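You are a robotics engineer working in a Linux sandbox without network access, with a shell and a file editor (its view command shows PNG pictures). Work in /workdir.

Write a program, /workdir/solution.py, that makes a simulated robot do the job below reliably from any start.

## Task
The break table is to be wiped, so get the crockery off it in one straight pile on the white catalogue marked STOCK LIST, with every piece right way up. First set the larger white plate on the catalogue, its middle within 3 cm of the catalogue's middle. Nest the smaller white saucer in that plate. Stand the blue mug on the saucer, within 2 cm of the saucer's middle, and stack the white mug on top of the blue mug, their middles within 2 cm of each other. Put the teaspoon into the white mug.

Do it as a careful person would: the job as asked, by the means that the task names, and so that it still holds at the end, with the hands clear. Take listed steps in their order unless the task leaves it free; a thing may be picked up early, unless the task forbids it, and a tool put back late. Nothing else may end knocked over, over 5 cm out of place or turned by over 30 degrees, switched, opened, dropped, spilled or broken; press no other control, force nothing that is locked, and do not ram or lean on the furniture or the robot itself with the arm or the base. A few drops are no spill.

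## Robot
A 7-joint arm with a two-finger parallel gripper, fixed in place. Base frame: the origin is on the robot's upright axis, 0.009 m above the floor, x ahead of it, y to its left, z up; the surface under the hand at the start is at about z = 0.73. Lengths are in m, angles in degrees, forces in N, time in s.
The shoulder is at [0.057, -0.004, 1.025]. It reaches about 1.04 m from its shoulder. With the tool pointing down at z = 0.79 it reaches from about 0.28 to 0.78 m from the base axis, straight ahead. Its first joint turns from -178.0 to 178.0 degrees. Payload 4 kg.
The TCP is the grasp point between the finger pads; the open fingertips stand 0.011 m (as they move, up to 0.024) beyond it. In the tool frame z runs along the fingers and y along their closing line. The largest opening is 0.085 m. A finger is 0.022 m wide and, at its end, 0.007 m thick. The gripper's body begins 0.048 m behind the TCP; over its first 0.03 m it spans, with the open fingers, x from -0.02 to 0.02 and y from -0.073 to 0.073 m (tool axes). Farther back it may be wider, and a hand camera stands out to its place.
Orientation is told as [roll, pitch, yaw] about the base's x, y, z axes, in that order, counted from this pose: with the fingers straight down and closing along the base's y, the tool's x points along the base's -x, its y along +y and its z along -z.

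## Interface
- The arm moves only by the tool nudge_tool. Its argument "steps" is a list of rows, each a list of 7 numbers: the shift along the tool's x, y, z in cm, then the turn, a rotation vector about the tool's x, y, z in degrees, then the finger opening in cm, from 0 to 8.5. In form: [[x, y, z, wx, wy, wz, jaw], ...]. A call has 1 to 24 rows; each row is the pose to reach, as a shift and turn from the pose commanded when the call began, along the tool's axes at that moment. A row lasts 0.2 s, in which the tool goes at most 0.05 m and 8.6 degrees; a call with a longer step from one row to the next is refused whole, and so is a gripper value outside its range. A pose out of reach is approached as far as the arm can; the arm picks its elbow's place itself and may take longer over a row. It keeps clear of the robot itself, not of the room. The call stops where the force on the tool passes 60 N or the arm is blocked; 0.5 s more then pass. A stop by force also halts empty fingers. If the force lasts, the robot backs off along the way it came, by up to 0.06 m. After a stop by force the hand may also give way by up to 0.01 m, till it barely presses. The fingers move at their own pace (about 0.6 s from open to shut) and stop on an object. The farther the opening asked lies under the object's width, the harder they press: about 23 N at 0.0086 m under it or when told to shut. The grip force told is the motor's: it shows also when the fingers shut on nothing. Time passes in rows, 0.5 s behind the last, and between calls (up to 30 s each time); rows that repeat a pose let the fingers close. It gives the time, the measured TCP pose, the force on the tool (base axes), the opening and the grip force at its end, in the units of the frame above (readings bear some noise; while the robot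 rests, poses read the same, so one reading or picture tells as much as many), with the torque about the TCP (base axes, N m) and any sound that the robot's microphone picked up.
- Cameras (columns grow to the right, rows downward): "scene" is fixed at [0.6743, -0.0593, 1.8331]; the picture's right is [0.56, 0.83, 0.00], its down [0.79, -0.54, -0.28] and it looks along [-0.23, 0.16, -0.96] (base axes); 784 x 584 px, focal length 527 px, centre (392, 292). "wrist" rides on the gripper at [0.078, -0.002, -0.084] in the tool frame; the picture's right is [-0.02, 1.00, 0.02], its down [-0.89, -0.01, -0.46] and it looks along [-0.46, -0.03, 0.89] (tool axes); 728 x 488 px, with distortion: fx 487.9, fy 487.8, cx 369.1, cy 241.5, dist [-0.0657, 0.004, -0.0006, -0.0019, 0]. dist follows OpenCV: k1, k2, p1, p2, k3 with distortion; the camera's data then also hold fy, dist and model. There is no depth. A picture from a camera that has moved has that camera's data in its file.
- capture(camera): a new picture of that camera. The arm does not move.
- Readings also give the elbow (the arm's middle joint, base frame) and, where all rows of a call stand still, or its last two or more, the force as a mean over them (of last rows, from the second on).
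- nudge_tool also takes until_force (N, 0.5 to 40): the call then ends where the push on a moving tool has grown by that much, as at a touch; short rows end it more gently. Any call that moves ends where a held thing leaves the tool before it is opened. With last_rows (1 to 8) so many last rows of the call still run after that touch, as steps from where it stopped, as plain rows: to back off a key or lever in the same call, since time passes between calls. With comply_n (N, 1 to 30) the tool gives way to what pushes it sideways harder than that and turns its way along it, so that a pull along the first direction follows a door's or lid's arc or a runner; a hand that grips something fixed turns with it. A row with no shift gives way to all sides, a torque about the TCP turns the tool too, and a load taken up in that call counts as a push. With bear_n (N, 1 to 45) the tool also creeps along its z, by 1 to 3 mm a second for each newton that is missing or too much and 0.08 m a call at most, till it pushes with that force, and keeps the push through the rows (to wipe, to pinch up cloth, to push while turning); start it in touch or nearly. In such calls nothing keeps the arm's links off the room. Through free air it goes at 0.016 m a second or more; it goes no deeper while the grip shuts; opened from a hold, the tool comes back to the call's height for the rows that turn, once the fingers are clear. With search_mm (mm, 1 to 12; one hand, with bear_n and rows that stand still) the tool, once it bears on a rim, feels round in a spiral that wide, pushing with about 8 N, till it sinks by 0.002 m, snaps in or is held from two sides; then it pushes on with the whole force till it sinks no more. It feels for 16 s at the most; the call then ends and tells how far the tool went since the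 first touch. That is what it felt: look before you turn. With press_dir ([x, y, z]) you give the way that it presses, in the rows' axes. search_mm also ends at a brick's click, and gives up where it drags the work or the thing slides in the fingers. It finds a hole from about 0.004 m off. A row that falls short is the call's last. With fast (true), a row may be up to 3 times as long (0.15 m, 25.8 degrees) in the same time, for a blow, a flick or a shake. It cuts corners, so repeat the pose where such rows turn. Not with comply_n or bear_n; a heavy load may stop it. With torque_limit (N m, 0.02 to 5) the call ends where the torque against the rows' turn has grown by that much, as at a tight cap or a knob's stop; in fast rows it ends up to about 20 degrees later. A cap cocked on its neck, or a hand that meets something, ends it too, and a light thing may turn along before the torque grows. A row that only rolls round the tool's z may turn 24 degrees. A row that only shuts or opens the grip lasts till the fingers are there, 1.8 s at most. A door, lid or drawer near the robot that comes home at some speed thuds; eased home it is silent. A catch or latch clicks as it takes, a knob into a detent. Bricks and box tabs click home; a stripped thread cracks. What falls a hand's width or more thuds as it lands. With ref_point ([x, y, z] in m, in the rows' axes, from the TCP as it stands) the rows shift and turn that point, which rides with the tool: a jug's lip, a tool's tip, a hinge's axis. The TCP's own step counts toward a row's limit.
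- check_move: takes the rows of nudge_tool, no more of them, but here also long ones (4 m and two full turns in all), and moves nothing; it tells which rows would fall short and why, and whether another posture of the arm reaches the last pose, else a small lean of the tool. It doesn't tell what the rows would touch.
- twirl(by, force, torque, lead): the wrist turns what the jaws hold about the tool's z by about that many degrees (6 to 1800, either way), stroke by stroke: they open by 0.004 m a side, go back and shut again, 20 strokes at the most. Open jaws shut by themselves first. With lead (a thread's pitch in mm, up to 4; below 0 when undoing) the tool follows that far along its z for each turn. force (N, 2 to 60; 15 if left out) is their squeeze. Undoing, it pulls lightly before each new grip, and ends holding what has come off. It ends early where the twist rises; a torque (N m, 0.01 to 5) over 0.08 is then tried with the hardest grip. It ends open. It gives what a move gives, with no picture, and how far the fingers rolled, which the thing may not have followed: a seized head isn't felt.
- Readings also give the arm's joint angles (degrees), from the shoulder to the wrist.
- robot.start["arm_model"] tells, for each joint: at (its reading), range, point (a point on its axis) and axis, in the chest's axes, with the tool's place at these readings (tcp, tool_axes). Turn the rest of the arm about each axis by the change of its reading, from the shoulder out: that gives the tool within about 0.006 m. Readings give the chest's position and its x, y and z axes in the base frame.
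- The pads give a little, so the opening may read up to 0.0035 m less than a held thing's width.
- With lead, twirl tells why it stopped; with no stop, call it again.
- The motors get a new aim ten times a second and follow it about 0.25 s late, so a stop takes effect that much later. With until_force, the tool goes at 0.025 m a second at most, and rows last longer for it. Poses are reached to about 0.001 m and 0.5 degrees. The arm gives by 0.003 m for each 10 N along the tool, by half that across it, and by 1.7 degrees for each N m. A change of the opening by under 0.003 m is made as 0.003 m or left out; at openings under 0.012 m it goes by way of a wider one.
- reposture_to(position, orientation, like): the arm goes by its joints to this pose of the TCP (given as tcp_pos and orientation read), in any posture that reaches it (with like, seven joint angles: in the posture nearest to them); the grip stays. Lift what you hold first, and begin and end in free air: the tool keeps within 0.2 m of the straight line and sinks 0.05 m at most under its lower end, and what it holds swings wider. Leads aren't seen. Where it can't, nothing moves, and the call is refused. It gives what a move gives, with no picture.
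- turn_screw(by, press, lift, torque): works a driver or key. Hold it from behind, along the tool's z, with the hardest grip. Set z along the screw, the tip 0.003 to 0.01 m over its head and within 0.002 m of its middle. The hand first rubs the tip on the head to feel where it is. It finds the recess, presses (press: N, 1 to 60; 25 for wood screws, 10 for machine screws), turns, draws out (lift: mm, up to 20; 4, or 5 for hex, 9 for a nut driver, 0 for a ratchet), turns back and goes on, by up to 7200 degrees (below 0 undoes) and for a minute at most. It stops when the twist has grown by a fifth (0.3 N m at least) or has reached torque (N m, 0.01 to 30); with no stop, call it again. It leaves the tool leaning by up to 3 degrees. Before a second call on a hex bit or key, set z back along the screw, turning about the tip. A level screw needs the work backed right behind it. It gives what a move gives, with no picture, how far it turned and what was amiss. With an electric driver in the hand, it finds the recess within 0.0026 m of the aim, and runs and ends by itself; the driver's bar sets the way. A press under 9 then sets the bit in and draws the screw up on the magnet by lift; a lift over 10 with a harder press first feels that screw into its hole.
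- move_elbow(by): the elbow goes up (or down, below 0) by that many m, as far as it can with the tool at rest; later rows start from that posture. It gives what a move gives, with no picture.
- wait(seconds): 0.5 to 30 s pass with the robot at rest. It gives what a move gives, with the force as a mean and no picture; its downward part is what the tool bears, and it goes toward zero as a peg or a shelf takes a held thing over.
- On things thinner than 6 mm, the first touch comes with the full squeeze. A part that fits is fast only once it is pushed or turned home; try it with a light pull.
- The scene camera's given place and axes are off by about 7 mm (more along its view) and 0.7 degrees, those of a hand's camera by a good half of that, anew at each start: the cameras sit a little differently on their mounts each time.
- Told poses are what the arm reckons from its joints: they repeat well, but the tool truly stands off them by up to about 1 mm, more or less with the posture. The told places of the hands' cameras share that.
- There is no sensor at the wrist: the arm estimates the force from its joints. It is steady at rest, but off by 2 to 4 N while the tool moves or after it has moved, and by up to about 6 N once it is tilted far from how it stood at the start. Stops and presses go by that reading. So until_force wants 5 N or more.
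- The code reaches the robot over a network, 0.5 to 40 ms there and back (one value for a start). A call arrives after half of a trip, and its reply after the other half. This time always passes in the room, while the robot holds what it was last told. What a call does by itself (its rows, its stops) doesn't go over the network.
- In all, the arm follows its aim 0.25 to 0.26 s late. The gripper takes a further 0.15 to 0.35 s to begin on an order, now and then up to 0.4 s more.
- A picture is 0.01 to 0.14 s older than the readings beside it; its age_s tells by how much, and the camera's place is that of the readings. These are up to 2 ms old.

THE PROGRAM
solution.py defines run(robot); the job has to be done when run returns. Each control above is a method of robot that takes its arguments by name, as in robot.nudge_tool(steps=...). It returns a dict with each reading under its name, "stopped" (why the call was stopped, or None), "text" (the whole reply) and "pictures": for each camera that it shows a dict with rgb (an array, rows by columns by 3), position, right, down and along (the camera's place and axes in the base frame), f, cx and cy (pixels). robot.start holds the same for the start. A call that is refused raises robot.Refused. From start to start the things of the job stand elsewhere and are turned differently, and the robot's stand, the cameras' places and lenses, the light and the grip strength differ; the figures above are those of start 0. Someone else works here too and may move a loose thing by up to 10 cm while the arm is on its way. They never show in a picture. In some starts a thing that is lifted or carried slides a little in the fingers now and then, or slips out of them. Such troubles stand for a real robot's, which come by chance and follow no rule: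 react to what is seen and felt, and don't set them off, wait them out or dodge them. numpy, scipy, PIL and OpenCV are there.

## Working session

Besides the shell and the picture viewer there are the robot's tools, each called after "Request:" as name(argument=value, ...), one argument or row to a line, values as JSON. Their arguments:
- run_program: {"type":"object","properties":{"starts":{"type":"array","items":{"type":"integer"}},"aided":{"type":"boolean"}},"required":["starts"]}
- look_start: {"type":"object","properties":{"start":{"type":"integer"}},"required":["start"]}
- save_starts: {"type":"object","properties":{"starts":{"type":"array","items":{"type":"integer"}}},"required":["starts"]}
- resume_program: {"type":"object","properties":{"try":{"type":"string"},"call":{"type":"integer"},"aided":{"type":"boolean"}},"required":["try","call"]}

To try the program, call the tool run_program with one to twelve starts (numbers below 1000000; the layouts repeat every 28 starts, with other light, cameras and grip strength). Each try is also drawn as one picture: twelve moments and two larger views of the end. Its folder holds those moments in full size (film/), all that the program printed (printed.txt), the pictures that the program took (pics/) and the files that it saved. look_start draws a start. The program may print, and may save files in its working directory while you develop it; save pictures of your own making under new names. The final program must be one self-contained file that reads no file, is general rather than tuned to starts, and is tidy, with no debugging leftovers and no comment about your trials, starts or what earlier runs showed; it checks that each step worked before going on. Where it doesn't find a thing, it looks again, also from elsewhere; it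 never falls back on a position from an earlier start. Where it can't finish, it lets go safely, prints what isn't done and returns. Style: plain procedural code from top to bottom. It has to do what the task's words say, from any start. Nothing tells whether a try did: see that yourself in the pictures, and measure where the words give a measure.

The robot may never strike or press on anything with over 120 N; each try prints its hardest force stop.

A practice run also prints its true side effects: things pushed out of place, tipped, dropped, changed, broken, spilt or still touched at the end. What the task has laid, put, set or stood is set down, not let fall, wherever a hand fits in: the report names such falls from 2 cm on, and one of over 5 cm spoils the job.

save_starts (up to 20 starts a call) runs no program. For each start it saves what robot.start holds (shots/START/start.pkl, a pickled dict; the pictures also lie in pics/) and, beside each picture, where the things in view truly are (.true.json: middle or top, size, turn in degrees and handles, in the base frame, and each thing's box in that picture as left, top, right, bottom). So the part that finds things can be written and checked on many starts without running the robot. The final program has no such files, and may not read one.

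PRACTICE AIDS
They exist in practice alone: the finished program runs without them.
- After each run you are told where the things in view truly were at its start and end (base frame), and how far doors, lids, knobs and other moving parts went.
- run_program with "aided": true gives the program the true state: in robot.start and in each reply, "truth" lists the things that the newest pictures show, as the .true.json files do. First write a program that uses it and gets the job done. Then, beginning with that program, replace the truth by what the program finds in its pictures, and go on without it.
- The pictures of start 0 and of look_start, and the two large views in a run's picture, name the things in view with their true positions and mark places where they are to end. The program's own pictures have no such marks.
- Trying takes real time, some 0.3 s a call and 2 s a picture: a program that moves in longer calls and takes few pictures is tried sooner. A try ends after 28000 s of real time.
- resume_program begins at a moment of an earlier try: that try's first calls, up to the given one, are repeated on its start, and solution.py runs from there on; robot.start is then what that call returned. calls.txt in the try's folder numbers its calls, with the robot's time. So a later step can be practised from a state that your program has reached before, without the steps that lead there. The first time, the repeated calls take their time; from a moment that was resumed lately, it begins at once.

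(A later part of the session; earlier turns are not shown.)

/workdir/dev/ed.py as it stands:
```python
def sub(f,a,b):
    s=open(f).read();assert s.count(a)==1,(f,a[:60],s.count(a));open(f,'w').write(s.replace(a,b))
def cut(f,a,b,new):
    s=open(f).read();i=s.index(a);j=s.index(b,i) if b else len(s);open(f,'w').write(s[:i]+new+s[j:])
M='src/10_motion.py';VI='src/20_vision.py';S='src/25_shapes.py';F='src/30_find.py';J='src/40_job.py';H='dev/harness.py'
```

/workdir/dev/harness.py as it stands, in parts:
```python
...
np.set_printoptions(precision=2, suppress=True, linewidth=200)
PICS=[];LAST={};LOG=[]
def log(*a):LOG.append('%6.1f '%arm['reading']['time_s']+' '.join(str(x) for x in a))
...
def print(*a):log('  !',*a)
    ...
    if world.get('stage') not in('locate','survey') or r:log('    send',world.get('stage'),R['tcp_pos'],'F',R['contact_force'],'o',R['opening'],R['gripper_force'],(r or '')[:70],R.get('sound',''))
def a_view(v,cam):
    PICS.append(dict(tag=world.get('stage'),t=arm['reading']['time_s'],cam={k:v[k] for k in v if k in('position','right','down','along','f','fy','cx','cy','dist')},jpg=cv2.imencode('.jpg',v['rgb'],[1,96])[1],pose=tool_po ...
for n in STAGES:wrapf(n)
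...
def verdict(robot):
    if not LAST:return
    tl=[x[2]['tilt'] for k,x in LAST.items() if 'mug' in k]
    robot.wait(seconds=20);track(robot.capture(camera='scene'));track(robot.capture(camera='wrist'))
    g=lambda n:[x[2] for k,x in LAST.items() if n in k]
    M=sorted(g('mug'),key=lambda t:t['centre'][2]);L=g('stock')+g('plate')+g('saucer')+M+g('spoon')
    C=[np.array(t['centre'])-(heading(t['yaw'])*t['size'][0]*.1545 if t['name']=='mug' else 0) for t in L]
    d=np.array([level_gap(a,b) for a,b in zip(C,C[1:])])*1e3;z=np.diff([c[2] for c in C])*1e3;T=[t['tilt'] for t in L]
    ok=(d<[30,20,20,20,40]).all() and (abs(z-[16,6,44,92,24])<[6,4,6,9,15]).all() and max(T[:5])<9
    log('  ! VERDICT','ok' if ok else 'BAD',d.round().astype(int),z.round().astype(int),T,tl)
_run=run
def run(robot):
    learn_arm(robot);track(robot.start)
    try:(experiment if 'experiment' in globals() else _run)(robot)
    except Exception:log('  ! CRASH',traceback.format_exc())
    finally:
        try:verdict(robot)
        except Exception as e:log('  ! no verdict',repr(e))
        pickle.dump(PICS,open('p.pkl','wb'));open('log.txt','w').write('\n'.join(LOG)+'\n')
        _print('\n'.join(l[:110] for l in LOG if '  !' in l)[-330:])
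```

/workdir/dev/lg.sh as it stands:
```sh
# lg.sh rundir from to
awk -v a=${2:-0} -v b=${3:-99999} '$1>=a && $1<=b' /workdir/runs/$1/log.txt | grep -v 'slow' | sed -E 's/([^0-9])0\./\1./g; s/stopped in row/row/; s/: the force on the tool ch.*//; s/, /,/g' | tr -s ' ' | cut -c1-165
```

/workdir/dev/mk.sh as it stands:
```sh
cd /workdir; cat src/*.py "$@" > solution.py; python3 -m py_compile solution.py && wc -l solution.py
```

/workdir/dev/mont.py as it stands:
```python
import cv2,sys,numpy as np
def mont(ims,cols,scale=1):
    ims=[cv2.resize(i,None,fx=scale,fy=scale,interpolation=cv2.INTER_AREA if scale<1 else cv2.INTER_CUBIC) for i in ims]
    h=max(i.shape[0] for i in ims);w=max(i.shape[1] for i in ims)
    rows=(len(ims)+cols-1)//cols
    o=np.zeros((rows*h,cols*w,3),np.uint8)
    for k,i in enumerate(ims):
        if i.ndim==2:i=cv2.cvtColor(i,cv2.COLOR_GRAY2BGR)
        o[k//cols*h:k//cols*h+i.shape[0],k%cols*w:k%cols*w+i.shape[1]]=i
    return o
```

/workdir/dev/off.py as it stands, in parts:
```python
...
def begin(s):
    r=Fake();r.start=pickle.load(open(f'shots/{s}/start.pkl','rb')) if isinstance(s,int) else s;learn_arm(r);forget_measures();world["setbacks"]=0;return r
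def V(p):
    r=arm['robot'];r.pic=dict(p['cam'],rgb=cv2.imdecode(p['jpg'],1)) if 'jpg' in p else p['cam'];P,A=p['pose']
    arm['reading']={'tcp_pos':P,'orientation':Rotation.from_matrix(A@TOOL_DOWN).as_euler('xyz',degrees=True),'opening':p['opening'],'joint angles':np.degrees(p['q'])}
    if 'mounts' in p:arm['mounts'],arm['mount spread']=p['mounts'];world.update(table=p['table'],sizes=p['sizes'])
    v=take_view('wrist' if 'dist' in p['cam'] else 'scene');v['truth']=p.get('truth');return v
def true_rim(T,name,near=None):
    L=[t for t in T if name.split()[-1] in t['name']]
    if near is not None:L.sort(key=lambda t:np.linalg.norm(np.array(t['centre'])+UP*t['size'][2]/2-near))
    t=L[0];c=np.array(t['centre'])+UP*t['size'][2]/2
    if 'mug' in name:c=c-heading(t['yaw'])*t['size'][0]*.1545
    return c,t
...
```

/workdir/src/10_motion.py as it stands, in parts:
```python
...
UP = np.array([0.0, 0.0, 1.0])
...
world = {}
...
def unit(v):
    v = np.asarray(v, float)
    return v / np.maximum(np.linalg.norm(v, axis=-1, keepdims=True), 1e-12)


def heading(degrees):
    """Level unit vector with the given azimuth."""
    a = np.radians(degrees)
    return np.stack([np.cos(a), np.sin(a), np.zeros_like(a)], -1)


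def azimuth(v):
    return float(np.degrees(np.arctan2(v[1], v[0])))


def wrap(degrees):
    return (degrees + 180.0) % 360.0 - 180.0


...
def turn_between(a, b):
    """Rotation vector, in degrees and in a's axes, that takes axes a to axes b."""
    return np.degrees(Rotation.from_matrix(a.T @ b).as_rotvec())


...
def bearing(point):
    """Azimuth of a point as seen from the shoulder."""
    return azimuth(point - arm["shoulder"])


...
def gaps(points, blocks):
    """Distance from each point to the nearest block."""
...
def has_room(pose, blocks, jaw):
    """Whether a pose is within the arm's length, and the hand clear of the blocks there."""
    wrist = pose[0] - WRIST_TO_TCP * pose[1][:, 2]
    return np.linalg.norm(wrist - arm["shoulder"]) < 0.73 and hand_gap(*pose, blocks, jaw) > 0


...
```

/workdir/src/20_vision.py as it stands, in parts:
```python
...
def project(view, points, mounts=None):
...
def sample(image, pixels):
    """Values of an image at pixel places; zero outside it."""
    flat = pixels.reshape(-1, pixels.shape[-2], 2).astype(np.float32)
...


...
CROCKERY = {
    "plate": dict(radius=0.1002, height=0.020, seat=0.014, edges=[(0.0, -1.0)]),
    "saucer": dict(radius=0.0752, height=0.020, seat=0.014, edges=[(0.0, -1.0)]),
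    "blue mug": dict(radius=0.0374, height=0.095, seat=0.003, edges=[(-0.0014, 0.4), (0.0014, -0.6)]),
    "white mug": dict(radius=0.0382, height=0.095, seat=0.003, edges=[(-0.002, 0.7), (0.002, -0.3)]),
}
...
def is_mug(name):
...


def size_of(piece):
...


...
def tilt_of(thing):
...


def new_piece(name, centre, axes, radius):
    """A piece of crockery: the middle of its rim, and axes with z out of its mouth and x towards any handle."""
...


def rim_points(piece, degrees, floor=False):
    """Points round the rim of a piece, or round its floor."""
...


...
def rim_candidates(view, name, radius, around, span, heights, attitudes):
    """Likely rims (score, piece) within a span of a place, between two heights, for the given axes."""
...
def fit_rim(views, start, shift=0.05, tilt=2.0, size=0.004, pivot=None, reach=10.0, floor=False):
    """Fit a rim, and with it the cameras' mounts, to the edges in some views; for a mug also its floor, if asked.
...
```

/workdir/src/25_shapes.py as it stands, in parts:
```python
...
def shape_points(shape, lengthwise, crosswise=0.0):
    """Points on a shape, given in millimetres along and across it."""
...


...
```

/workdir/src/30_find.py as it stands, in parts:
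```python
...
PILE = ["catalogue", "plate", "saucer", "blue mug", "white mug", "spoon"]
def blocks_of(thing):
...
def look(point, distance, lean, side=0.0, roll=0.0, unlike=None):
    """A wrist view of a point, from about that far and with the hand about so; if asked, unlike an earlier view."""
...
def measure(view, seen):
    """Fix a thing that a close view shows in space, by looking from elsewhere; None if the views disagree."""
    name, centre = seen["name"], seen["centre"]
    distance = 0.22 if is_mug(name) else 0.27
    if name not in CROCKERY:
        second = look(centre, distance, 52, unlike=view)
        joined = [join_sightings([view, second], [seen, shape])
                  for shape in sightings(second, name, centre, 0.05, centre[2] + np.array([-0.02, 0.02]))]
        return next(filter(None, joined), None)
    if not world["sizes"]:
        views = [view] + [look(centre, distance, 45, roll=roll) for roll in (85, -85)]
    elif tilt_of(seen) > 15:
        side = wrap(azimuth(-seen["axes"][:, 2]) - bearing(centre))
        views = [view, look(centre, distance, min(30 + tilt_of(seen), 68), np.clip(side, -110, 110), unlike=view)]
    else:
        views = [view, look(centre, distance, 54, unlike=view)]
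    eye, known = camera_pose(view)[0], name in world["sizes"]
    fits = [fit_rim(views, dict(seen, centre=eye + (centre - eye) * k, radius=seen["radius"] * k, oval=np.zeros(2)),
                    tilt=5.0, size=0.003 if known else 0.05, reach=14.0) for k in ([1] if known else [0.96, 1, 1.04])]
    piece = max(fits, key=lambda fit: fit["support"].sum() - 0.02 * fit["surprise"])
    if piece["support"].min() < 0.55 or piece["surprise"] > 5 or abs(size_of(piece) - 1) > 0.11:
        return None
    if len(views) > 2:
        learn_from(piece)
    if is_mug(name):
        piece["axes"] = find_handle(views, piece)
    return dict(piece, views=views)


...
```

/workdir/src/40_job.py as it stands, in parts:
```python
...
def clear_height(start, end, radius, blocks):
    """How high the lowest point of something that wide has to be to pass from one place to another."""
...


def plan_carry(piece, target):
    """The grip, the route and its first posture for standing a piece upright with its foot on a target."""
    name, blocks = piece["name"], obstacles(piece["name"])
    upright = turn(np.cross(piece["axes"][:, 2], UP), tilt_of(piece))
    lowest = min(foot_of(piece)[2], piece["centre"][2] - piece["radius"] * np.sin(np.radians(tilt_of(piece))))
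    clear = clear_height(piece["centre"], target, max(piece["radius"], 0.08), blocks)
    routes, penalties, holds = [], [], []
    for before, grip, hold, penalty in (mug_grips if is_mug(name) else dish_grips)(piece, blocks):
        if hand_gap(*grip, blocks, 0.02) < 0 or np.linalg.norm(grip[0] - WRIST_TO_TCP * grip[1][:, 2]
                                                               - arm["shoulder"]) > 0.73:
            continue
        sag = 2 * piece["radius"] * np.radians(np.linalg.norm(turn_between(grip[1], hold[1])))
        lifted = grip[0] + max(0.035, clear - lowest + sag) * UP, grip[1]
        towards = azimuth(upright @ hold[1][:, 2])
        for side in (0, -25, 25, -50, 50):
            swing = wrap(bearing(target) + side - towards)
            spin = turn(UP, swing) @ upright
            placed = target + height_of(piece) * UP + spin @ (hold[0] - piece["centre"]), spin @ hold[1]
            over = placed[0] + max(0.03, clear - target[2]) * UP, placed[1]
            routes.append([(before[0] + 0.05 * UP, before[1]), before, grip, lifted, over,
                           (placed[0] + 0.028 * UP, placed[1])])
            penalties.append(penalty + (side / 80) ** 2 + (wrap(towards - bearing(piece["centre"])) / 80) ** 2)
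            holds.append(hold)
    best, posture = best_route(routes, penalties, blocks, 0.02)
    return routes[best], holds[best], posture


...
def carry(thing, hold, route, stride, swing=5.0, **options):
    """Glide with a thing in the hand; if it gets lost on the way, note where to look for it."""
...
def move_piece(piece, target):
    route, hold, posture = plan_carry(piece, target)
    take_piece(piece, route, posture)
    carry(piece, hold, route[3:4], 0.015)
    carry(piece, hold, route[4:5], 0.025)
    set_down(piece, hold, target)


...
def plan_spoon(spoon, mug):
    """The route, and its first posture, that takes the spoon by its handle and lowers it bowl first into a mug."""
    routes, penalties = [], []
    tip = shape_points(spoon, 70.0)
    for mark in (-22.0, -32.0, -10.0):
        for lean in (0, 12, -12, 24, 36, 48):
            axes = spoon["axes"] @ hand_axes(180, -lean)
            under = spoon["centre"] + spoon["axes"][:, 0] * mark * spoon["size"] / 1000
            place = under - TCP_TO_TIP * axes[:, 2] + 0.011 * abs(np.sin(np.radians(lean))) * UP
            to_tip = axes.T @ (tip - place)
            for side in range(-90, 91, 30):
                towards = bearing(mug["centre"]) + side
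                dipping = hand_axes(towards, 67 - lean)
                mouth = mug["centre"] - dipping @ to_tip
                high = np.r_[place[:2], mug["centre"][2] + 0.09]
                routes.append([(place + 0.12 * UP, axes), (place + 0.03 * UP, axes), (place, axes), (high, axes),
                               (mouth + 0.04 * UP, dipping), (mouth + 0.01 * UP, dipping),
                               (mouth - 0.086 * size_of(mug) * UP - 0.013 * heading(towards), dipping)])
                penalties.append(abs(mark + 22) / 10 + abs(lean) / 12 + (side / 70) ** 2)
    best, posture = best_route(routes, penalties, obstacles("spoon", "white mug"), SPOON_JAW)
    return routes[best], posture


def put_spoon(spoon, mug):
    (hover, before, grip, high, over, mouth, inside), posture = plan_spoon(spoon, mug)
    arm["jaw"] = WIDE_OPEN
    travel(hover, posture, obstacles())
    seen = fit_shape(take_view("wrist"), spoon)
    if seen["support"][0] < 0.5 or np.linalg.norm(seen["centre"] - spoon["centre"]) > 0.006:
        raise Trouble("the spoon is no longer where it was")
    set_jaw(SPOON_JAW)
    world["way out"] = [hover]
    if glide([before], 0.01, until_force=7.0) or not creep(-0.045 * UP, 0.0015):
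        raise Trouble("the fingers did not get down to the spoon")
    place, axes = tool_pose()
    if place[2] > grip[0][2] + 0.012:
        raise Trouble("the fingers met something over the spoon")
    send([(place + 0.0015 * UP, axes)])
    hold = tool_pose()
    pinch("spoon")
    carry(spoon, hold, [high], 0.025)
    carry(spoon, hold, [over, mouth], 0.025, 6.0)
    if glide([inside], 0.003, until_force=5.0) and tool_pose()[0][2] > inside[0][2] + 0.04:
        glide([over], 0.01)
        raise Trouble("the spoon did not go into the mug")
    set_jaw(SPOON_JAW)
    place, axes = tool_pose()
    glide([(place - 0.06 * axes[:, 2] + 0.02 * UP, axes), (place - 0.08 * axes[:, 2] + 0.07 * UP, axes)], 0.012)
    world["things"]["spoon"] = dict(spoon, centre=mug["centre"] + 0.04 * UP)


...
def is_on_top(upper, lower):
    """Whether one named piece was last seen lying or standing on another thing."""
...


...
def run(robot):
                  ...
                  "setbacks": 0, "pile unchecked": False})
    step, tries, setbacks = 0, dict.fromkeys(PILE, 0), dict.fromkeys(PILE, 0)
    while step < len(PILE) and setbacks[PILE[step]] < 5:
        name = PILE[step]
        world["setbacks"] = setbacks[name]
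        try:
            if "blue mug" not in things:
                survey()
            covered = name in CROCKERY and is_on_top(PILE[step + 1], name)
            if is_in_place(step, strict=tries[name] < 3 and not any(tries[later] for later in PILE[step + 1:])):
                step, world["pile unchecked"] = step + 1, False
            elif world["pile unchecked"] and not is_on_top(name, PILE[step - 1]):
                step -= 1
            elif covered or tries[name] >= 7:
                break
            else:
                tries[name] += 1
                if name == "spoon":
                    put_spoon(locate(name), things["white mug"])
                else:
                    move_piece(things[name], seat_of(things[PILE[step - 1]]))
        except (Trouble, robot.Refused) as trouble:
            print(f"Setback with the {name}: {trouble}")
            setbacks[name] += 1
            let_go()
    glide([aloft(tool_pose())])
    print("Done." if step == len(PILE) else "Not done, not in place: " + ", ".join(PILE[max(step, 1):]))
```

```bash
cd /workdir && python3 - <<'E'
exec(open('dev/ed.py').read())
sub(J,'''            covered = name in CROCKERY and is_on_top(PILE[step + 1], name)
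''','')
sub(J,'elif covered or tries[name] >= 7:','elif tries[name] >= 7 or any(is_on_top(later, name) for later in PILE[step + 1:]):')
sub(J,'except (Trouble, robot.Refused) as trouble:','except (Trouble, robot.Refused, ValueError, cv2.error) as trouble:')
sub(J,'''def plan_carry(''','''def shift_into_the_open(points):
    """The least level shift that brings points out from under the catalogue, with a slight lift."""
    catalogue = world["things"]["catalogue"]
    shifts = (np.arange(0, 0.15, 0.01)[:, None, None] * heading(np.arange(0.0, 360.0, 15.0))).reshape(-1, 3)
    low = points[points[:, 2] < catalogue["centre"][2] - 0.015]
    return shifts[np.argmax((gaps(low + shifts[:, None], blocks_of(catalogue)) > 0.004).all(1))] + 0.008 * UP


def plan_carry(''')
cut(J,'''    clear = clear_height(piece["centre"]''','''        towards = azimuth(upright''','''    shift = shift_into_the_open(rim_points(piece, np.arange(0.0, 360.0, 15.0)))
    clear = clear_height(piece["centre"] + shift, target, max(piece["radius"], 0.08), blocks)
    routes, penalties, holds = [], [], []
    for before, grip, hold, penalty in (mug_grips if is_mug(name) else dish_grips)(piece, blocks):
        if not has_room(grip, blocks, 0.02):
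            continue
        sag = 2 * piece["radius"] * np.radians(np.linalg.norm(turn_between(grip[1], hold[1])))
        lifted = grip[0] + np.r_[shift[:2], max(0.035, clear - lowest + sag)], grip[1]
''')
sub(J,'''before, grip, lifted, over,
                           (placed[0] + 0.028 * UP, placed[1])])''','''before, grip, (grip[0] + shift, grip[1]), lifted, over,
                           (placed[0] + 0.028 * UP, placed[1])])''')
sub(J,'''    carry(piece, hold, route[3:4], 0.015)
    carry(piece, hold, route[4:5], 0.025)''','''    carry(piece, hold, route[3:5], 0.015)
    carry(piece, hold, route[5:6], 0.025)''')
sub(J,'''    tip = shape_points(spoon, 70.0)
''','''    tip = shape_points(spoon, 70.0)
    shift = shift_into_the_open(shape_points(spoon, np.array([-70, -35, 0, 46, 46, 70]), [0, 0, 0, -15, 15, 0]))
''')
sub(J,'''                high = np.r_[place[:2], mug["centre"][2] + 0.09]
                routes.append([(place + 0.12 * UP, axes), (place + 0.03 * UP, axes), (place, axes), (high, axes),
                               (mouth + 0.04 * UP, dipping), (mouth + 0.01 * UP, dipping),
                               (mouth - 0.086 * size_of(mug) * UP - 0.013 * heading(towards), dipping)])
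''','''                high = np.r_[(place + shift)[:2], mug["centre"][2] + 0.09]
                inside = mouth - 0.086 * size_of(mug) * UP - 0.013 * heading(towards)
                routes.append([(spot, axes) for spot in (place + 0.12 * UP, place + 0.03 * UP, place, place + shift, high)]
                              + [(spot, dipping) for spot in (mouth + 0.04 * UP, mouth + 0.01 * UP, inside)])
''')
sub(J,'(hover, before, grip, high, over, mouth, inside), posture','(hover, before, grip, freed, high, over, mouth, inside), posture')
sub(J,'carry(spoon, hold, [high], 0.025)','carry(spoon, hold, [freed, high], 0.025)')
cut(F,'''    if not world["sizes"]:
        views = [view] + [look''','''    else:
        views = [view, look(centre, distance, 54''','''    if tilt_of(seen) > 15:
        side = wrap(azimuth(-seen["axes"][:, 2]) - bearing(centre))
        views = [view, look(centre, distance, min(30 + tilt_of(seen), 68), np.clip(side, -110, 110), unlike=view)]
    elif not world["sizes"]:
        views = [view] + [look(centre, distance, 45, roll=roll) for roll in (85, -85)]
''')
sub(H,'''def a_view(v,cam):
''','''class Enough(Exception):pass
def a_view(v,cam):
    if time.process_time()>CPU_CAP:raise Enough('cpu cap')
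''')
sub(H,"PICS=[];","CPU_CAP=800;PICS=[];")
sub(H,"    except Exception:log('  ! CRASH'","    except Enough as e:log('  ! ENOUGH',e)\n    except Exception:log('  ! CRASH'")
sub(H,"d.round().astype(int),z.round().astype(int),T,tl)","d.round().astype(int).tolist(),z.round().astype(int).tolist(),T,'cpu',round(time.process_time()))")
E
sh dev/mk.sh dev/harness.py; cp -r src src_v2
```

```text
1541 solution.py
```

Request:
run_program(
  starts=[3,5,14,15,17,19,20,21,23,24,26,27],
  aided=true,
)

```text
start 3: the program ran to its end; ended at 957 s after 334 calls; force stops 0; side effects: none; picture: runs/016_start3/film.png
truly, at the start (base frame, m): side plate middle [0.675, -0.174, 0.83], turned -85.0 degrees; stock catalogue middle [0.673, 0.237, 0.781], turned -77.0 degrees; saucer middle [0.432, 0.47, 0.828], turned -85.0 degrees; mug middle [0.433, 0.452, 0.774], turned -85.0 degrees; mug middle [0.677, -0.192, 0.774], turned -85.0 degrees; teaspoon middle [0.455, -0.087, 0.734], turned -76.0 degrees
truly, at the end (base frame, m): side plate middle [0.671, 0.236, 0.797], turned -44.0 degrees; stock catalogue middle [0.673, 0.237, 0.782], turned -77.0 degrees; saucer middle [0.672, 0.239, 0.803], turned -128.0 degrees; mug middle [0.666, 0.224, 0.846], turned -114.0 degrees; mug middle [0.686, 0.228, 0.935], turned -42.0 degrees; teaspoon middle [0.687, 0.256, 0.957], turned -129.0 degrees
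 306.2   ! Setback with the plate: the plate is not to be seen
 556.6   ! Setback with the plate: the plate is not to be seen
 936.0   ! Done.
 936.0   ! VERDICT ok [2, 3, 1, 0, 21] [15, 6, 43, 89, 22] [0, 0, 0, 0, 2, 64] cpu 137

start 5: the program ran to its end; ended at 503 s after 184 calls; force stops 0; side effects: none; picture: runs/016_start5/film.png
truly, at the start (base frame, m): side plate middle [0.644, -0.26, 0.836], turned -96.0 degrees; stock catalogue middle [0.722, 0.154, 0.786], turned -88.0 degrees; saucer middle [0.525, 0.436, 0.835], turned -96.0 degrees; mug middle [0.523, 0.418, 0.779], turned -96.0 degrees; mug middle [0.642, -0.278, 0.779], turned -96.0 degrees; teaspoon middle [0.568, -0.057, 0.738], turned -16.0 degrees; marker box middle [0.705, 0.136, 0.756], turned -88.0 degrees
truly, at the end (base frame, m): side plate middle [0.726, 0.154, 0.803], turned -45.0 degrees; stock catalogue middle [0.722, 0.154, 0.787], turned -88.0 degrees; saucer middle [0.731, 0.157, 0.81], turned -133.0 degrees; mug middle [0.722, 0.141, 0.853], turned -122.0 degrees; mug middle [0.746, 0.144, 0.944], turned -42.0 degrees; teaspoon middle [0.756, 0.161, 0.967], turned -170.0 degrees
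 321.1   ! Setback with the white mug: the white mug is no longer where it was
 482.5   ! Done.
 482.5   ! VERDICT ok [4, 6, 1, 1, 24] [16, 7, 43, 91, 23] [0, 0, 0, 0, 4, 65] cpu 57

start 14: the program ran to its end; ended at 465 s after 166 calls; force stops 0; side effects: none; picture: runs/016_start14/film.png
truly, at the start (base frame, m): side plate middle [0.716, -0.244, 0.848], turned -84.0 degrees; stock catalogue middle [0.704, 0.177, 0.797], turned -76.0 degrees; saucer middle [0.452, 0.41, 0.846], turned -84.0 degrees; mug middle [0.453, 0.393, 0.79], turned -84.0 degrees; mug middle [0.718, -0.262, 0.79], turned -84.0 degrees; teaspoon middle [0.593, -0.036, 0.75], turned 174.0 degrees
truly, at the end (base frame, m): side plate middle [0.706, 0.177, 0.815], turned -46.0 degrees; stock catalogue middle [0.704, 0.177, 0.799], turned -76.0 degrees; saucer middle [0.71, 0.18, 0.821], turned -106.0 degrees; mug middle [0.706, 0.163, 0.864], turned -104.0 degrees; mug middle [0.723, 0.167, 0.956], turned -47.0 degrees; teaspoon middle [0.733, 0.185, 0.98], turned -168.0 degrees
 443.9   ! Done.
 443.9   ! VERDICT ok [2, 5, 1, 1, 23] [16, 6, 43, 92, 24] [0, 0, 0, 0, 1, 70] cpu 57

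start 15: the program ran to its end; ended at 392 s after 159 calls; force stops 0; side effects: none; picture: runs/016_start15/film.png
truly, at the start (base frame, m): side plate middle [0.708, -0.144, 0.859], turned -90.0 degrees; stock catalogue middle [0.744, 0.283, 0.808], turned -82.0 degrees; saucer middle [0.515, 0.548, 0.858], turned -90.0 degrees; mug middle [0.515, 0.529, 0.801], turned -90.0 degrees; mug middle [0.708, -0.162, 0.801], turned -90.0 degrees; teaspoon middle [0.525, 0.199, 0.76], turned 128.0 degrees
truly, at the end (base frame, m): side plate middle [0.748, 0.283, 0.826], turned -49.0 degrees; stock catalogue middle [0.744, 0.283, 0.809], turned -82.0 degrees; saucer middle [0.749, 0.282, 0.832], turned -111.0 degrees; mug middle [0.743, 0.266, 0.876], turned -115.0 degrees; mug middle [0.762, 0.267, 0.969], turned -54.0 degrees; teaspoon middle [0.773, 0.279, 0.992], turned 171.0 degrees
 371.3   ! Done.
 371.3   ! VERDICT ok [4, 1, 2, 1, 22] [17, 6, 44, 93, 23] [0, 0, 0, 0, 3, 64] cpu 54

start 17: the program ran to its end; ended at 889 s after 288 calls; force stops 0; side effects: none; picture: runs/016_start17/film.png
truly, at the start (base frame, m): side plate middle [0.581, -0.483, 0.85], turned -97.0 degrees; stock catalogue middle [0.667, -0.063, 0.799], turned -89.0 degrees; saucer middle [0.471, 0.226, 0.849], turned -97.0 degrees; mug middle [0.468, 0.208, 0.792], turned -97.0 degrees; mug middle [0.579, -0.501, 0.792], turned -97.0 degrees; teaspoon middle [0.392, -0.43, 0.751], turned 113.0 degrees
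truly, at the end (base frame, m): side plate middle [0.668, -0.063, 0.817], turned -65.0 degrees; stock catalogue middle [0.667, -0.063, 0.801], turned -89.0 degrees; saucer middle [0.672, -0.062, 0.823], turned -151.0 degrees; mug middle [0.668, -0.079, 0.867], turned -108.0 degrees; mug middle [0.681, -0.08, 0.959], turned -67.0 degrees; teaspoon middle [0.692, -0.077, 0.983], turned 142.0 degrees; marker pen middle [0.722, 0.345, 0.753], turned -78.0 degrees; pencil box middle [0.684, 0.227, 0.774], turned -43.0 degrees
 588.2   ! Setback with the spoon: the arm did not get where it should (None)
 700.1   ! Setback with the spoon: the arm did not get where it should (None)
 862.3   ! Setback with the spoon: the spoon is not to be seen
 868.7   ! Done.
 868.7   ! VERDICT ok [1, 4, 2, 2, 23] [16, 6, 44, 92, 24] [0, 0, 0, 0, 3, 65] cpu 215

start 19: the program ran to its end; ended at 540 s after 200 calls; force stops 0; side effects: none; picture: runs/016_start19/film.png
truly, at the start (base frame, m): side plate middle [0.704, -0.278, 0.829], turned -86.0 degrees; stock catalogue middle [0.71, 0.133, 0.78], turned -78.0 degrees; saucer middle [0.474, 0.37, 0.827], turned -86.0 degrees; mug middle [0.474, 0.353, 0.773], turned -86.0 degrees; mug middle [0.705, -0.295, 0.773], turned -86.0 degrees; teaspoon middle [0.562, -0.167, 0.734], turned 156.0 degrees; marker box middle [0.696, 0.113, 0.751], turned -78.0 degrees
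truly, at the end (base frame, m): side plate middle [0.723, 0.13, 0.797], turned -56.0 degrees; stock catalogue middle [0.71, 0.133, 0.781], turned -78.0 degrees; saucer middle [0.723, 0.131, 0.803], turned -125.0 degrees; mug middle [0.719, 0.114, 0.845], turned -109.0 degrees; mug middle [0.736, 0.117, 0.934], turned -50.0 degrees; teaspoon middle [0.746, 0.123, 0.956], turned 161.0 degrees; pencil box middle [0.692, 0.4, 0.8], turned 141.0 degrees
 131.3   ! Setback with the plate: nothing bore the plate
 519.1   ! Done.
 519.1   ! VERDICT ok [13, 1, 2, 0, 22] [16, 6, 42, 89, 22] [0, 0, 0, 0, 2, 65] cpu 56

start 20: the program ran to its end; ended at 432 s after 164 calls; force stops 0; side effects: none; picture: runs/016_start20/film.png
truly, at the start (base frame, m): side plate middle [0.7, -0.349, 0.852], turned -91.0 degrees; stock catalogue middle [0.745, 0.071, 0.802], turned -83.0 degrees; saucer middle [0.525, 0.335, 0.851], turned -91.0 degrees; mug middle [0.524, 0.317, 0.795], turned -91.0 degrees; mug middle [0.7, -0.367, 0.795], turned -91.0 degrees; teaspoon middle [0.575, -0.129, 0.754], turned 116.0 degrees
truly, at the end (base frame, m): side plate middle [0.746, 0.07, 0.819], turned -65.0 degrees; stock catalogue middle [0.744, 0.071, 0.803], turned -83.0 degrees; saucer middle [0.749, 0.072, 0.825], turned -136.0 degrees; mug middle [0.745, 0.054, 0.869], turned -103.0 degrees; mug middle [0.76, 0.056, 0.96], turned -54.0 degrees; teaspoon middle [0.772, 0.062, 0.983], turned 154.0 degrees
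 231.4   ! Setback with the blue mug: the blue mug is no longer where it was
 411.2   ! Done.
 411.2   ! VERDICT ok [2, 4, 1, 1, 24] [16, 6, 44, 91, 23] [0, 0, 0, 0, 3, 64] cpu 55

start 21: the program ran to its end; ended at 488 s after 177 calls; force stops 0; side effects: none; picture: runs/016_start21/film.png
truly, at the start (base frame, m): side plate middle [0.623, -0.359, 0.824], turned -94.0 degrees; stock catalogue middle [0.688, 0.048, 0.775], turned -86.0 degrees; saucer middle [0.487, 0.319, 0.822], turned -94.0 degrees; mug middle [0.486, 0.301, 0.768], turned -94.0 degrees; teaspoon middle [0.542, -0.197, 0.728], turned -175.0 degrees
truly, at the end (base frame, m): side plate middle [0.692, 0.051, 0.792], turned -64.0 degrees; stock catalogue middle [0.688, 0.049, 0.776], turned -86.0 degrees; saucer middle [0.695, 0.052, 0.798], turned -140.0 degrees; mug middle [0.693, 0.035, 0.84], turned -99.0 degrees; mug middle [0.706, 0.038, 0.93], turned -58.0 degrees; teaspoon middle [0.714, 0.064, 0.951], turned -147.0 degrees; pencil box middle [0.656, 0.335, 0.764], turned -66.0 degrees
 467.4   ! Done.
 467.4   ! VERDICT ok [4, 3, 1, 1, 21] [16, 6, 42, 90, 21] [0, 0, 0, 0, 3, 64] cpu 55

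start 23: the program ran to its end; ended at 505 s after 183 calls; force stops 0; side effects: none; picture: runs/016_start23/film.png
truly, at the start (base frame, m): side plate middle [0.72, -0.18, 0.824], turned -83.0 degrees; stock catalogue middle [0.706, 0.229, 0.775], turned -75.0 degrees; saucer middle [0.458, 0.454, 0.822], turned -83.0 degrees; mug middle [0.46, 0.436, 0.768], turned -83.0 degrees; mug middle [0.722, -0.197, 0.768], turned -83.0 degrees; teaspoon middle [0.454, 0.179, 0.729], turned 90.0 degrees
truly, at the end (base frame, m): side plate middle [0.71, 0.228, 0.792], turned -43.0 degrees; stock catalogue middle [0.706, 0.229, 0.776], turned -75.0 degrees; saucer middle [0.717, 0.232, 0.798], turned -137.0 degrees; mug middle [0.713, 0.215, 0.84], turned -102.0 degrees; mug middle [0.73, 0.221, 0.928], turned -41.0 degrees; teaspoon middle [0.738, 0.229, 0.95], turned 172.0 degrees; pencil box middle [0.623, 0.49, 0.749], turned -58.0 degrees
 291.4   ! Setback with the blue mug: the blue mug is no longer where it was
 484.8   ! Done.
 484.8   ! VERDICT ok [4, 8, 0, 1, 21] [16, 6, 42, 88, 22] [0, 0, 0, 0, 2, 64] cpu 59

start 24: the program ran to its end; ended at 454 s after 166 calls; force stops 0; side effects: none; picture: runs/016_start24/film.png
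truly, at the start (base frame, m): side plate middle [0.656, -0.244, 0.838], turned -94.0 degrees; stock catalogue middle [0.721, 0.172, 0.788], turned -86.0 degrees; saucer middle [0.516, 0.447, 0.836], turned -94.0 degrees; mug middle [0.514, 0.43, 0.78], turned -94.0 degrees; mug middle [0.655, -0.262, 0.78], turned -94.0 degrees; teaspoon middle [0.526, -0.089, 0.74], turned -174.0 degrees
truly, at the end (base frame, m): side plate middle [0.725, 0.173, 0.805], turned -44.0 degrees; stock catalogue middle [0.721, 0.172, 0.789], turned -86.0 degrees; saucer middle [0.728, 0.172, 0.811], turned -154.0 degrees; mug middle [0.719, 0.157, 0.855], turned -120.0 degrees; mug middle [0.738, 0.157, 0.946], turned -58.0 degrees; teaspoon middle [0.745, 0.188, 0.968], turned -135.0 degrees
 433.2   ! Done.
 433.2   ! VERDICT ok [4, 3, 1, 1, 23] [16, 6, 44, 91, 22] [0, 0, 0, 0, 4, 64] cpu 53

start 26: the program ran to its end; ended at 539 s after 192 calls; force stops 0; side effects: none; picture: runs/016_start26/film.png
truly, at the start (base frame, m): side plate middle [0.643, -0.454, 0.845], turned -96.0 degrees; stock catalogue middle [0.723, -0.04, 0.795], turned -88.0 degrees; saucer middle [0.527, 0.242, 0.843], turned -96.0 degrees; mug middle [0.525, 0.225, 0.787], turned -96.0 degrees; mug middle [0.641, -0.472, 0.787], turned -96.0 degrees; teaspoon middle [0.576, -0.311, 0.747], turned -115.0 degrees
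truly, at the end (base frame, m): side plate middle [0.723, -0.04, 0.812], turned -61.0 degrees; stock catalogue middle [0.723, -0.04, 0.796], turned -88.0 degrees; saucer middle [0.727, -0.042, 0.818], turned -112.0 degrees; mug middle [0.722, -0.058, 0.862], turned -111.0 degrees; mug middle [0.736, -0.058, 0.953], turned -66.0 degrees; teaspoon middle [0.745, -0.045, 0.973], turned 179.0 degrees; pencil box middle [0.725, 0.246, 0.785], turned -74.0 degrees
 518.5   ! Done.
 518.5   ! VERDICT ok [0, 4, 2, 0, 17] [16, 6, 44, 91, 20] [0, 0, 0, 0, 2, 61] cpu 77

start 27: the program ran to its end; ended at 585 s after 218 calls; force stops 0; side effects: none; picture: runs/016_start27/film.png
truly, at the start (base frame, m): side plate middle [0.668, -0.346, 0.865], turned -89.0 degrees; stock catalogue middle [0.696, 0.086, 0.814], turned -81.0 degrees; saucer middle [0.461, 0.348, 0.864], turned -89.0 degrees; mug middle [0.461, 0.33, 0.806], turned -89.0 degrees; teaspoon middle [0.576, -0.217, 0.765], turned 28.0 degrees
truly, at the end (base frame, m): side plate middle [0.7, 0.089, 0.831], turned -56.0 degrees; stock catalogue middle [0.696, 0.086, 0.815], turned -81.0 degrees; saucer middle [0.702, 0.093, 0.838], turned -132.0 degrees; mug middle [0.694, 0.077, 0.882], turned -114.0 degrees; mug middle [0.713, 0.08, 0.976], turned -52.0 degrees; teaspoon middle [0.721, 0.097, 0.997], turned -172.0 degrees
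 328.5   ! Setback with the white mug: the white mug is no longer where it was
 415.7   ! Setback with the spoon: the spoon slipped out of the fingers
 472.6   ! Setback with the spoon: the spoon slipped out of the fingers
 564.2   ! Done.
 564.2   ! VERDICT ok [5, 4, 1, 1, 19] [16, 7, 44, 94, 21] [0, 0, 0, 0, 1, 124] cpu 72
```

```bash
cd /workdir
sh dev/lg.sh 016_start3 0 310 | grep -v reposture | head -30; echo; sh dev/lg.sh 016_start17 380 900 | grep -v 'spot' | head -50; echo; sh dev/lg.sh 016_start19 110 150
```

```text
 .0 route 4 0 [ 36. 3. 1. 106. 139. -56. -13.]
 23.1 table .7395 [.727]
 23.1 spot plate ['plate [.685,-.173,.827] err [ 10. .6 -13. ] tilt .7/0 yaw 85 sup [1.] su .1 size 1.000'] 2
 23.1 spot saucer ['saucer [.438,.471,.829] err [ 6. 1.2 -8.7] tilt 1.5/0 yaw 85 sup [1.] su .0 size 1.000'] 3
 23.1 spot catalogue ['catalogue [.675,.237,.782] err [ 1.8 .4 -6. ] tilt .0/0 yaw -1 sup [.86] su .0 size .970'] 1
 23.1 spot spoon ['spoon [.45,-.084,.74] err [-4.6 2.8 12.5] tilt .0/0 yaw -1 sup [.93] su .0 size .958'] 3
 77.1 measure 8 saucer [.43,.468,.84] err [-1.7 -1.7 1.8] tilt .8/0 yaw 85 sup [1. 1. 1.] su .5 size .979
 77.1 table .7335 [.727]
 77.1 clutter 130 [.54 . .77] [1.06 .6 1. ]
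 107.5 measure 11 catalogue [.673,.237,.79] err [-.3 .1 1.9] tilt .0/0 yaw 0 sup [.97] su .0 size .991
 133.8 measure 13 plate [.675,-.173,.839] err [-.3 .7 -.6] tilt .3/0 yaw 85 sup [1. .99] su .3 size .983
 133.8 route 490 .23 [ 25. 41. 4. 128. -72. -60. 100.]
 138.4 send take_piece [.5734,-.0731,.9078] F [-3.9,-2.1,1.2] o .0265 .0 
 140.1 send take_piece [.573,-.072,.8581] F [-2.8,-3.3,1.5] o .0265 .0 
 143.1 send take_piece [.6061,-.1043,.8376] F [-3.3,-2.4,1.7] o .0265 .0 
 144.6 send take_piece [.6062,-.1045,.8381] F [-2.6,-3.0,3.7] o .0048 37.9 
 146.3 send carry [.6059,-.1038,.8734] F [-2.4,-2.0,-3.6] o .0048 38.0 
 150.3 send carry [.5759,.2432,.8725] F [-2.5,-2.8,-3.1] o .0048 37.7 
 150.3 held 16 plate [.675,.236,.873] err [.9 .4 .8] tilt 1.1/1 yaw 84 sup [.91 .67] su 2.6 size .982 | expected err [-1. .4 1.9] tilt .1/1 yaw 85
 153.4 send carry [.5779,.2431,.8433] F [-1.7,-3.7,-1.9] o .0048 38.0 
 157.7 ~ set_down side plate world [ -5. . -19.] hand [-1. -1. -5.] yaw -44.0 -44.0 tilt 8 7
 157.7 send set_down [.5777,.2438,.821] F [-1.7,-3.2,-.1] o .0048 37.6 row 19
 159.8 send set_down [.5792,.2437,.8158] F [-1.6,-3.6,-.4] o .016 .7 
 163.3 send set_down [.5255,.2476,.8975] F [-2.6,-2.6,-.5] o .016 .0 
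 182.8 measure 18 FAILED plate [.658,.253,.793] err [-10. 14. -14.7] tilt 20.7/0 yaw 47 sup [.61] su .0 size .983
 191.3 measure 20 FAILED plate [.659,.253,.793] err [ -8.6 14.5 -14.8] tilt 20.5/0 yaw 46 sup [.61] su .0 size .983
 199.2 inspect FAILED plate [.68 .24 .81] 22
 199.2 route 4 0 [ 24. 2. -12. 102. 141. -59. -17.]
 221.3 spot plate ['plate [.466,.475,.77] err [-204.3 240.7 -37.3] tilt 12.5/0 yaw 44 sup [.58] su .0 size .983'] 1
 253.5 measure 32 FAILED plate [.425,.519,.818] err [-244.8 284.5 9.8] tilt 8.2/0 yaw 44 sup [.58] su .0 size .983

 383.4 measure 39 white mug [.673,-.063,1.008] err [ .9 -.4 -. ] tilt 1.2/1 yaw 1 sup [1. 1.] su .5 size 1.015
 390.2 reposture [-49. 4. 2. 91. -1. 60. 1.] None
 409.5 reposture [-88. 8. 8. 104. 124. -73. -76.] None
 412.2 measure 41 spoon [.39,-.429,.741] err [-2. .9 -3.1] tilt .0/0 yaw -0 sup [.84] su .0 size 1.043
 412.2 route 126 .18 [-51. 42. 4. 75. -3. 63. -12.]
 417.4 send put_spoon [.2674,-.4002,1.1378] F [.7,-1.4,-1.0] o .0851 .0 
 428.9 reposture [-52. 31. 2. 48. -1. 101. -13.] None
 431.4 send put_spoon [.3992,-.4494,.8832] F [-.3,-1.0,.3] o .0851 .0 
 433.4 send put_spoon [.3994,-.45,.8842] F [1.0,-.6,.0] o .0243 .1 
 437.7 send put_spoon [.3996,-.4502,.7942] F [.1,-.2,.2] o .0243 .0 
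 442.3 send put_spoon [.3998,-.4506,.7678] F [-.3,.8,2.2] o .0243 .3 row 20
 443.0 send put_spoon [.3993,-.4503,.7688] F [.1,.2,1.0] o .0243 .2 
 444.8 send put_spoon [.3993,-.4503,.7689] F [.2,.0,1.2] o .008 37.4 
 448.7 send carry [.3997,-.4484,1.0982] F [-.8,.7,-1.2] o .008 37.5 
 454.0 send carry [.6922,-.0763,1.1106] F [.7,.1,2.2] o .008 37.8 
 463.1 send put_spoon [.6819,-.0692,1.0144] F [1.4,.7,2.7] o .008 37.6 
 464.6 ~ put_spoon teaspoon world [ 4. -3. -5.] hand [-3. -1. 6.] yaw 142.0 143.0 tilt 67 65
 464.6 send put_spoon [.682,-.0703,1.0145] F [.3,.8,1.4] o .0243 .0 
 468.0 send put_spoon [.6226,-.0269,1.1157] F [.5,-1.2,-.9] o .0243 .1 
 477.8 reposture [ 15. 3. -1. 110. 61. 38. -82.] None
 479.4 measure 44 white mug [.675,-.065,1.008] err [ .4 -. 1. ] tilt 2.9/3 yaw 1 sup [.99 .97] su .4 size 1.016
 479.4 handle [44,45] .616
 499.2 measure 47 FAILED spoon [.866,-.229,1.071] err [ 173.8 -152.5 154.8] tilt .0/65 yaw 19 sup [.62] su .0 size .722
 513.2 measure 49 FAILED spoon [.87,-.229,1.071] err [ 177.9 -151.8 154.8] tilt .0/65 yaw 17 sup [.62] su .0 size .758
 513.2 inspect FAILED spoon [ .67 -.06 1.05] 50
 513.2 route 4 0 [ 86. -. 6. 102. -141. -61. 18.]
 525.6 reposture [ 72. -. -7. 102. -141. -60. 18.] None
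 564.0 reposture [16. 35. 1. 50. -2. 62. 1.] None
 570.9 inspect FAILED spoon [.92 .25 .75] 60
 584.8 reposture [-94. -1. 2. 96. -16. 104. 138.] None
 588.2 ! Setback with the spoon: the arm did not get where it should (None)
 588.2 handle [44,45] .616
 601.5 measure 61 FAILED spoon [.798,.179,1.015] err [106.2 255.7 98.6] tilt .0/65 yaw -51 sup [.63] su .0 size .915
 623.8 measure 64 FAILED spoon [.682,-.084,1.025] err [ -9.8 -7.2 109.1] tilt .0/65 yaw 22 sup [.63] su .0 size .847
 642.9 reposture [ 42. 4. 6. 106. 54. 39. -76.] None
 644.3 measure 66 FAILED spoon [.691,.16,1.025] err [ -.8 236.9 109.1] tilt .0/65 yaw -52 sup [.62] su .0 size .899
 644.3 inspect FAILED spoon [ .67 -.06 1.05] 67
 644.3 route 4 0 [ 27. . -8. 101. 141. -62. -17.]
 654.4 reposture [ 39. -. 4. 102. 141. -61. -17.] None
 696.9 reposture [-94. -1. 2. 96. -16. 104. 138.] None
 700.1 ! Setback with the spoon: the arm did not get where it should (None)
 700.1 handle [44,45] .616
 711.5 reposture [ 8. 18. 9. 50. 8. 90. -23.] None
 721.3 inspect FAILED spoon [ .67 -.06 1.05] 77
 721.3 route 4 0 [ -40. 1. -3. 100. -142. -60. 19.]
 741.0 reposture [ -33. 1. 4. 101. -142. -60. 19.] None
 779.8 reposture [ 67. 24. 11. 65. 6. 68. -26.] None
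 795.0 reposture [ 14. 21. 5. 95. 112. -75. -69.] None
 797.5 inspect FAILED spoon [.46 .53 .75] 87
 811.6 reposture [ 30. 35. 15. 51. 5. 65. -25.] None

 111.3 send take_piece [.5604,-.2799,.9086] F [.2,.5,.0] o .0268 .0 
 113.0 send take_piece [.5608,-.2796,.8588] F [.8,-.2,.7] o .0268 .1 
 115.8 send take_piece [.6062,-.2784,.8377] F [-.2,-.1,-.7] o .0268 .0 
 117.5 send take_piece [.6061,-.2784,.8379] F [-.9,.7,-.5] o .0044 20.4 
 119.3 send carry [.6054,-.2802,.8731] F [.4,1.4,-4.0] o .0047 19.6 
 123.6 send carry [.6341,.0743,.8719] F [.1,-.8,-3.8] o .0047 19.8 
 123.6 held 16 plate [.713,.132,.87] err [ .8 -1.2 1.8] tilt 2.5/3 yaw 87 sup [1. .88] su 1.2 size .976 | expected err [-.4 -.5 5.7] tilt .5/3 yaw 87
 126.2 send carry [.6357,.0755,.8416] F [.6,-1.1,-2.5] o .0047 20.5 
 131.3 ~ set_down side plate world [ 1. . -21.] hand [-1. 10. -3.] yaw -49.0 -50.0 tilt 9 1
 131.3 send set_down [.6346,.0751,.8093] F [.4,-.8,-1.4] o .0047 21.0 
 131.3 ! Setback with the plate: nothing bore the plate
 136.8 ~ let_go side plate world [ -9. -409. 48.] hand [ 2. -9. 4.] yaw -50.0 -86.0 tilt 1 4
 136.8 send let_go [.6067,-.2773,.8606] F [.4,1.1,-3.1] o .0047 19.8 
 141.1 ~ let_go side plate world [ 2. -1. -17.] hand [-1. 4. -1.] yaw -86.0 -86.0 tilt 4 0
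 141.1 send let_go [.6076,-.2776,.8381] F [.5,1.1,-1.0] o .0044 19.6 row 19
 142.4 send let_go [.6075,-.2775,.8377] F [.6,-.2,-1.1] o .0221 .0 
 144.5 send let_go [.5599,-.278,.8578] F [.6,-.6,-.9] o .0221 .1 
```

```bash
cd /workdir && cat > dev/pp.py <<'E'
# pp.py cols scale run:n,n run:n ...
import sys,pickle,cv2;sys.path.insert(0,'dev')
from mont import mont
ims=[]
for a in sys.argv[3:]:
    r,ns=a.split(':');P=pickle.load(open(f'runs/{r}/p.pkl','rb'))
    for n in ns.split(','):
        im=cv2.resize(cv2.imdecode(P[int(n)]['jpg'],1)[:,:,::-1],(728,488));cv2.putText(im,f'{r[9:]}:{n}',(5,25),0,.9,(0,255,0),2);ims.append(im)
cv2.imwrite('pics/m.png',mont(ims,int(sys.argv[1]),float(sys.argv[2])))
E
python3 dev/pp.py 2 .85 016_start3:18,22 016_start17:44,45
```

```text
(no output)
```

View /workdir/pics/m.png

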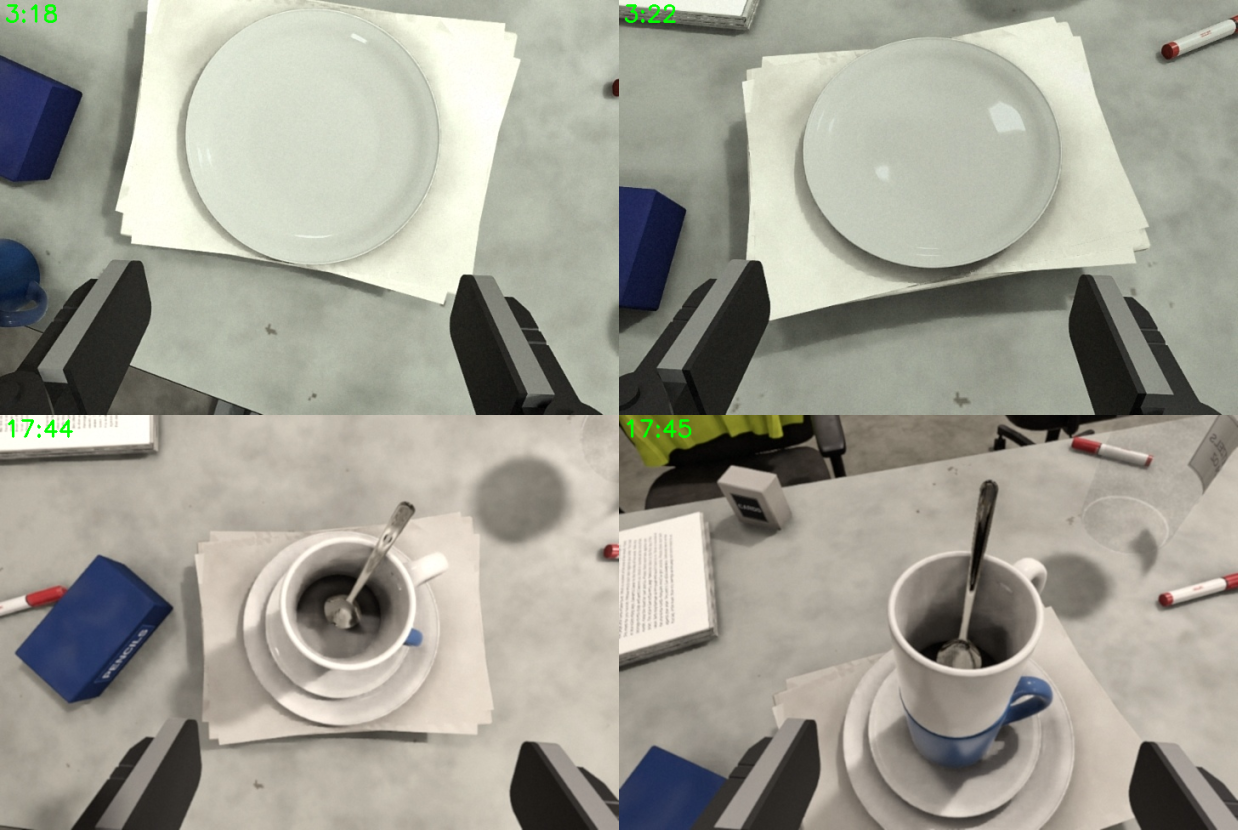

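```bash
cd /workdir && cat > dev/t10.py <<'E'
exec(open('dev/off.py').read())
begin(3);P=pickle.load(open('runs/016_start3/p.pkl','rb'));ims=[]
for n in (18,19,22):
    v=V(P[n]);c,t=true_rim(v['truth'],'plate');f=fit_rim([v],new_piece('plate',c,np.eye(3),.1002*.983),tilt=3,reach=6);print(n,f['support'],(f['centre']-c)*1e3)
    print([((p['centre']-c)*1e3).round() for p in rim_candidates(v,'plate',.0985,c,.15,np.array([.74,.89]),[np.eye(3)])])
    pts=project(v,rim_points(f,np.arange(0,360,.5)));ce=pts.mean(0);nn=unit(pts-ce)
    st=sample(v['rgb'],(pts[None]+np.arange(-12,12,.25)[:,None,None]*nn[None]));ims.append(st[:,:,::-1])
cv2.imwrite('pics/m.png',np.vstack(ims))
E
python3 dev/t10.py
```

```text
18 [0.82] [-1.92  0.89 -4.85]
[array([ -8.,  12., -51.]), array([-5., 32., 26.]), array([ 12., -21.,  54.]), array([-121.,   69.,   26.]), array([-40.,  67., -68.]), array([ 6., 44., 85.]), array([-23.,  53., -21.]), array([-81.,  30.,  85.])]
19 [0.91] [-0.47  0.98 -2.16]
[array([  5.,  -7., -43.]), array([-23.,  65.,  11.]), array([-6., -3., 11.]), array([-55.,  85.,  47.]), array([ 39., 111., -68.]), array([-29.,  49., -55.]), array([   5., -119.,  -43.]), array([-5., 20., 76.]), array([-21.,  97.,  82.])]
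22 [0.79] [ 0.04 -0.04 -4.12]
[array([ 13.,  12., -53.]), array([-16., -20.,  43.]), array([-27.,  33.,  18.]), array([-31.,  83.,   8.]), array([ 48., 189., -68.]), array([ -1., 108., -25.]), array([-38.,  44.,  82.]), array([-54.,  -5.,  82.])]
```

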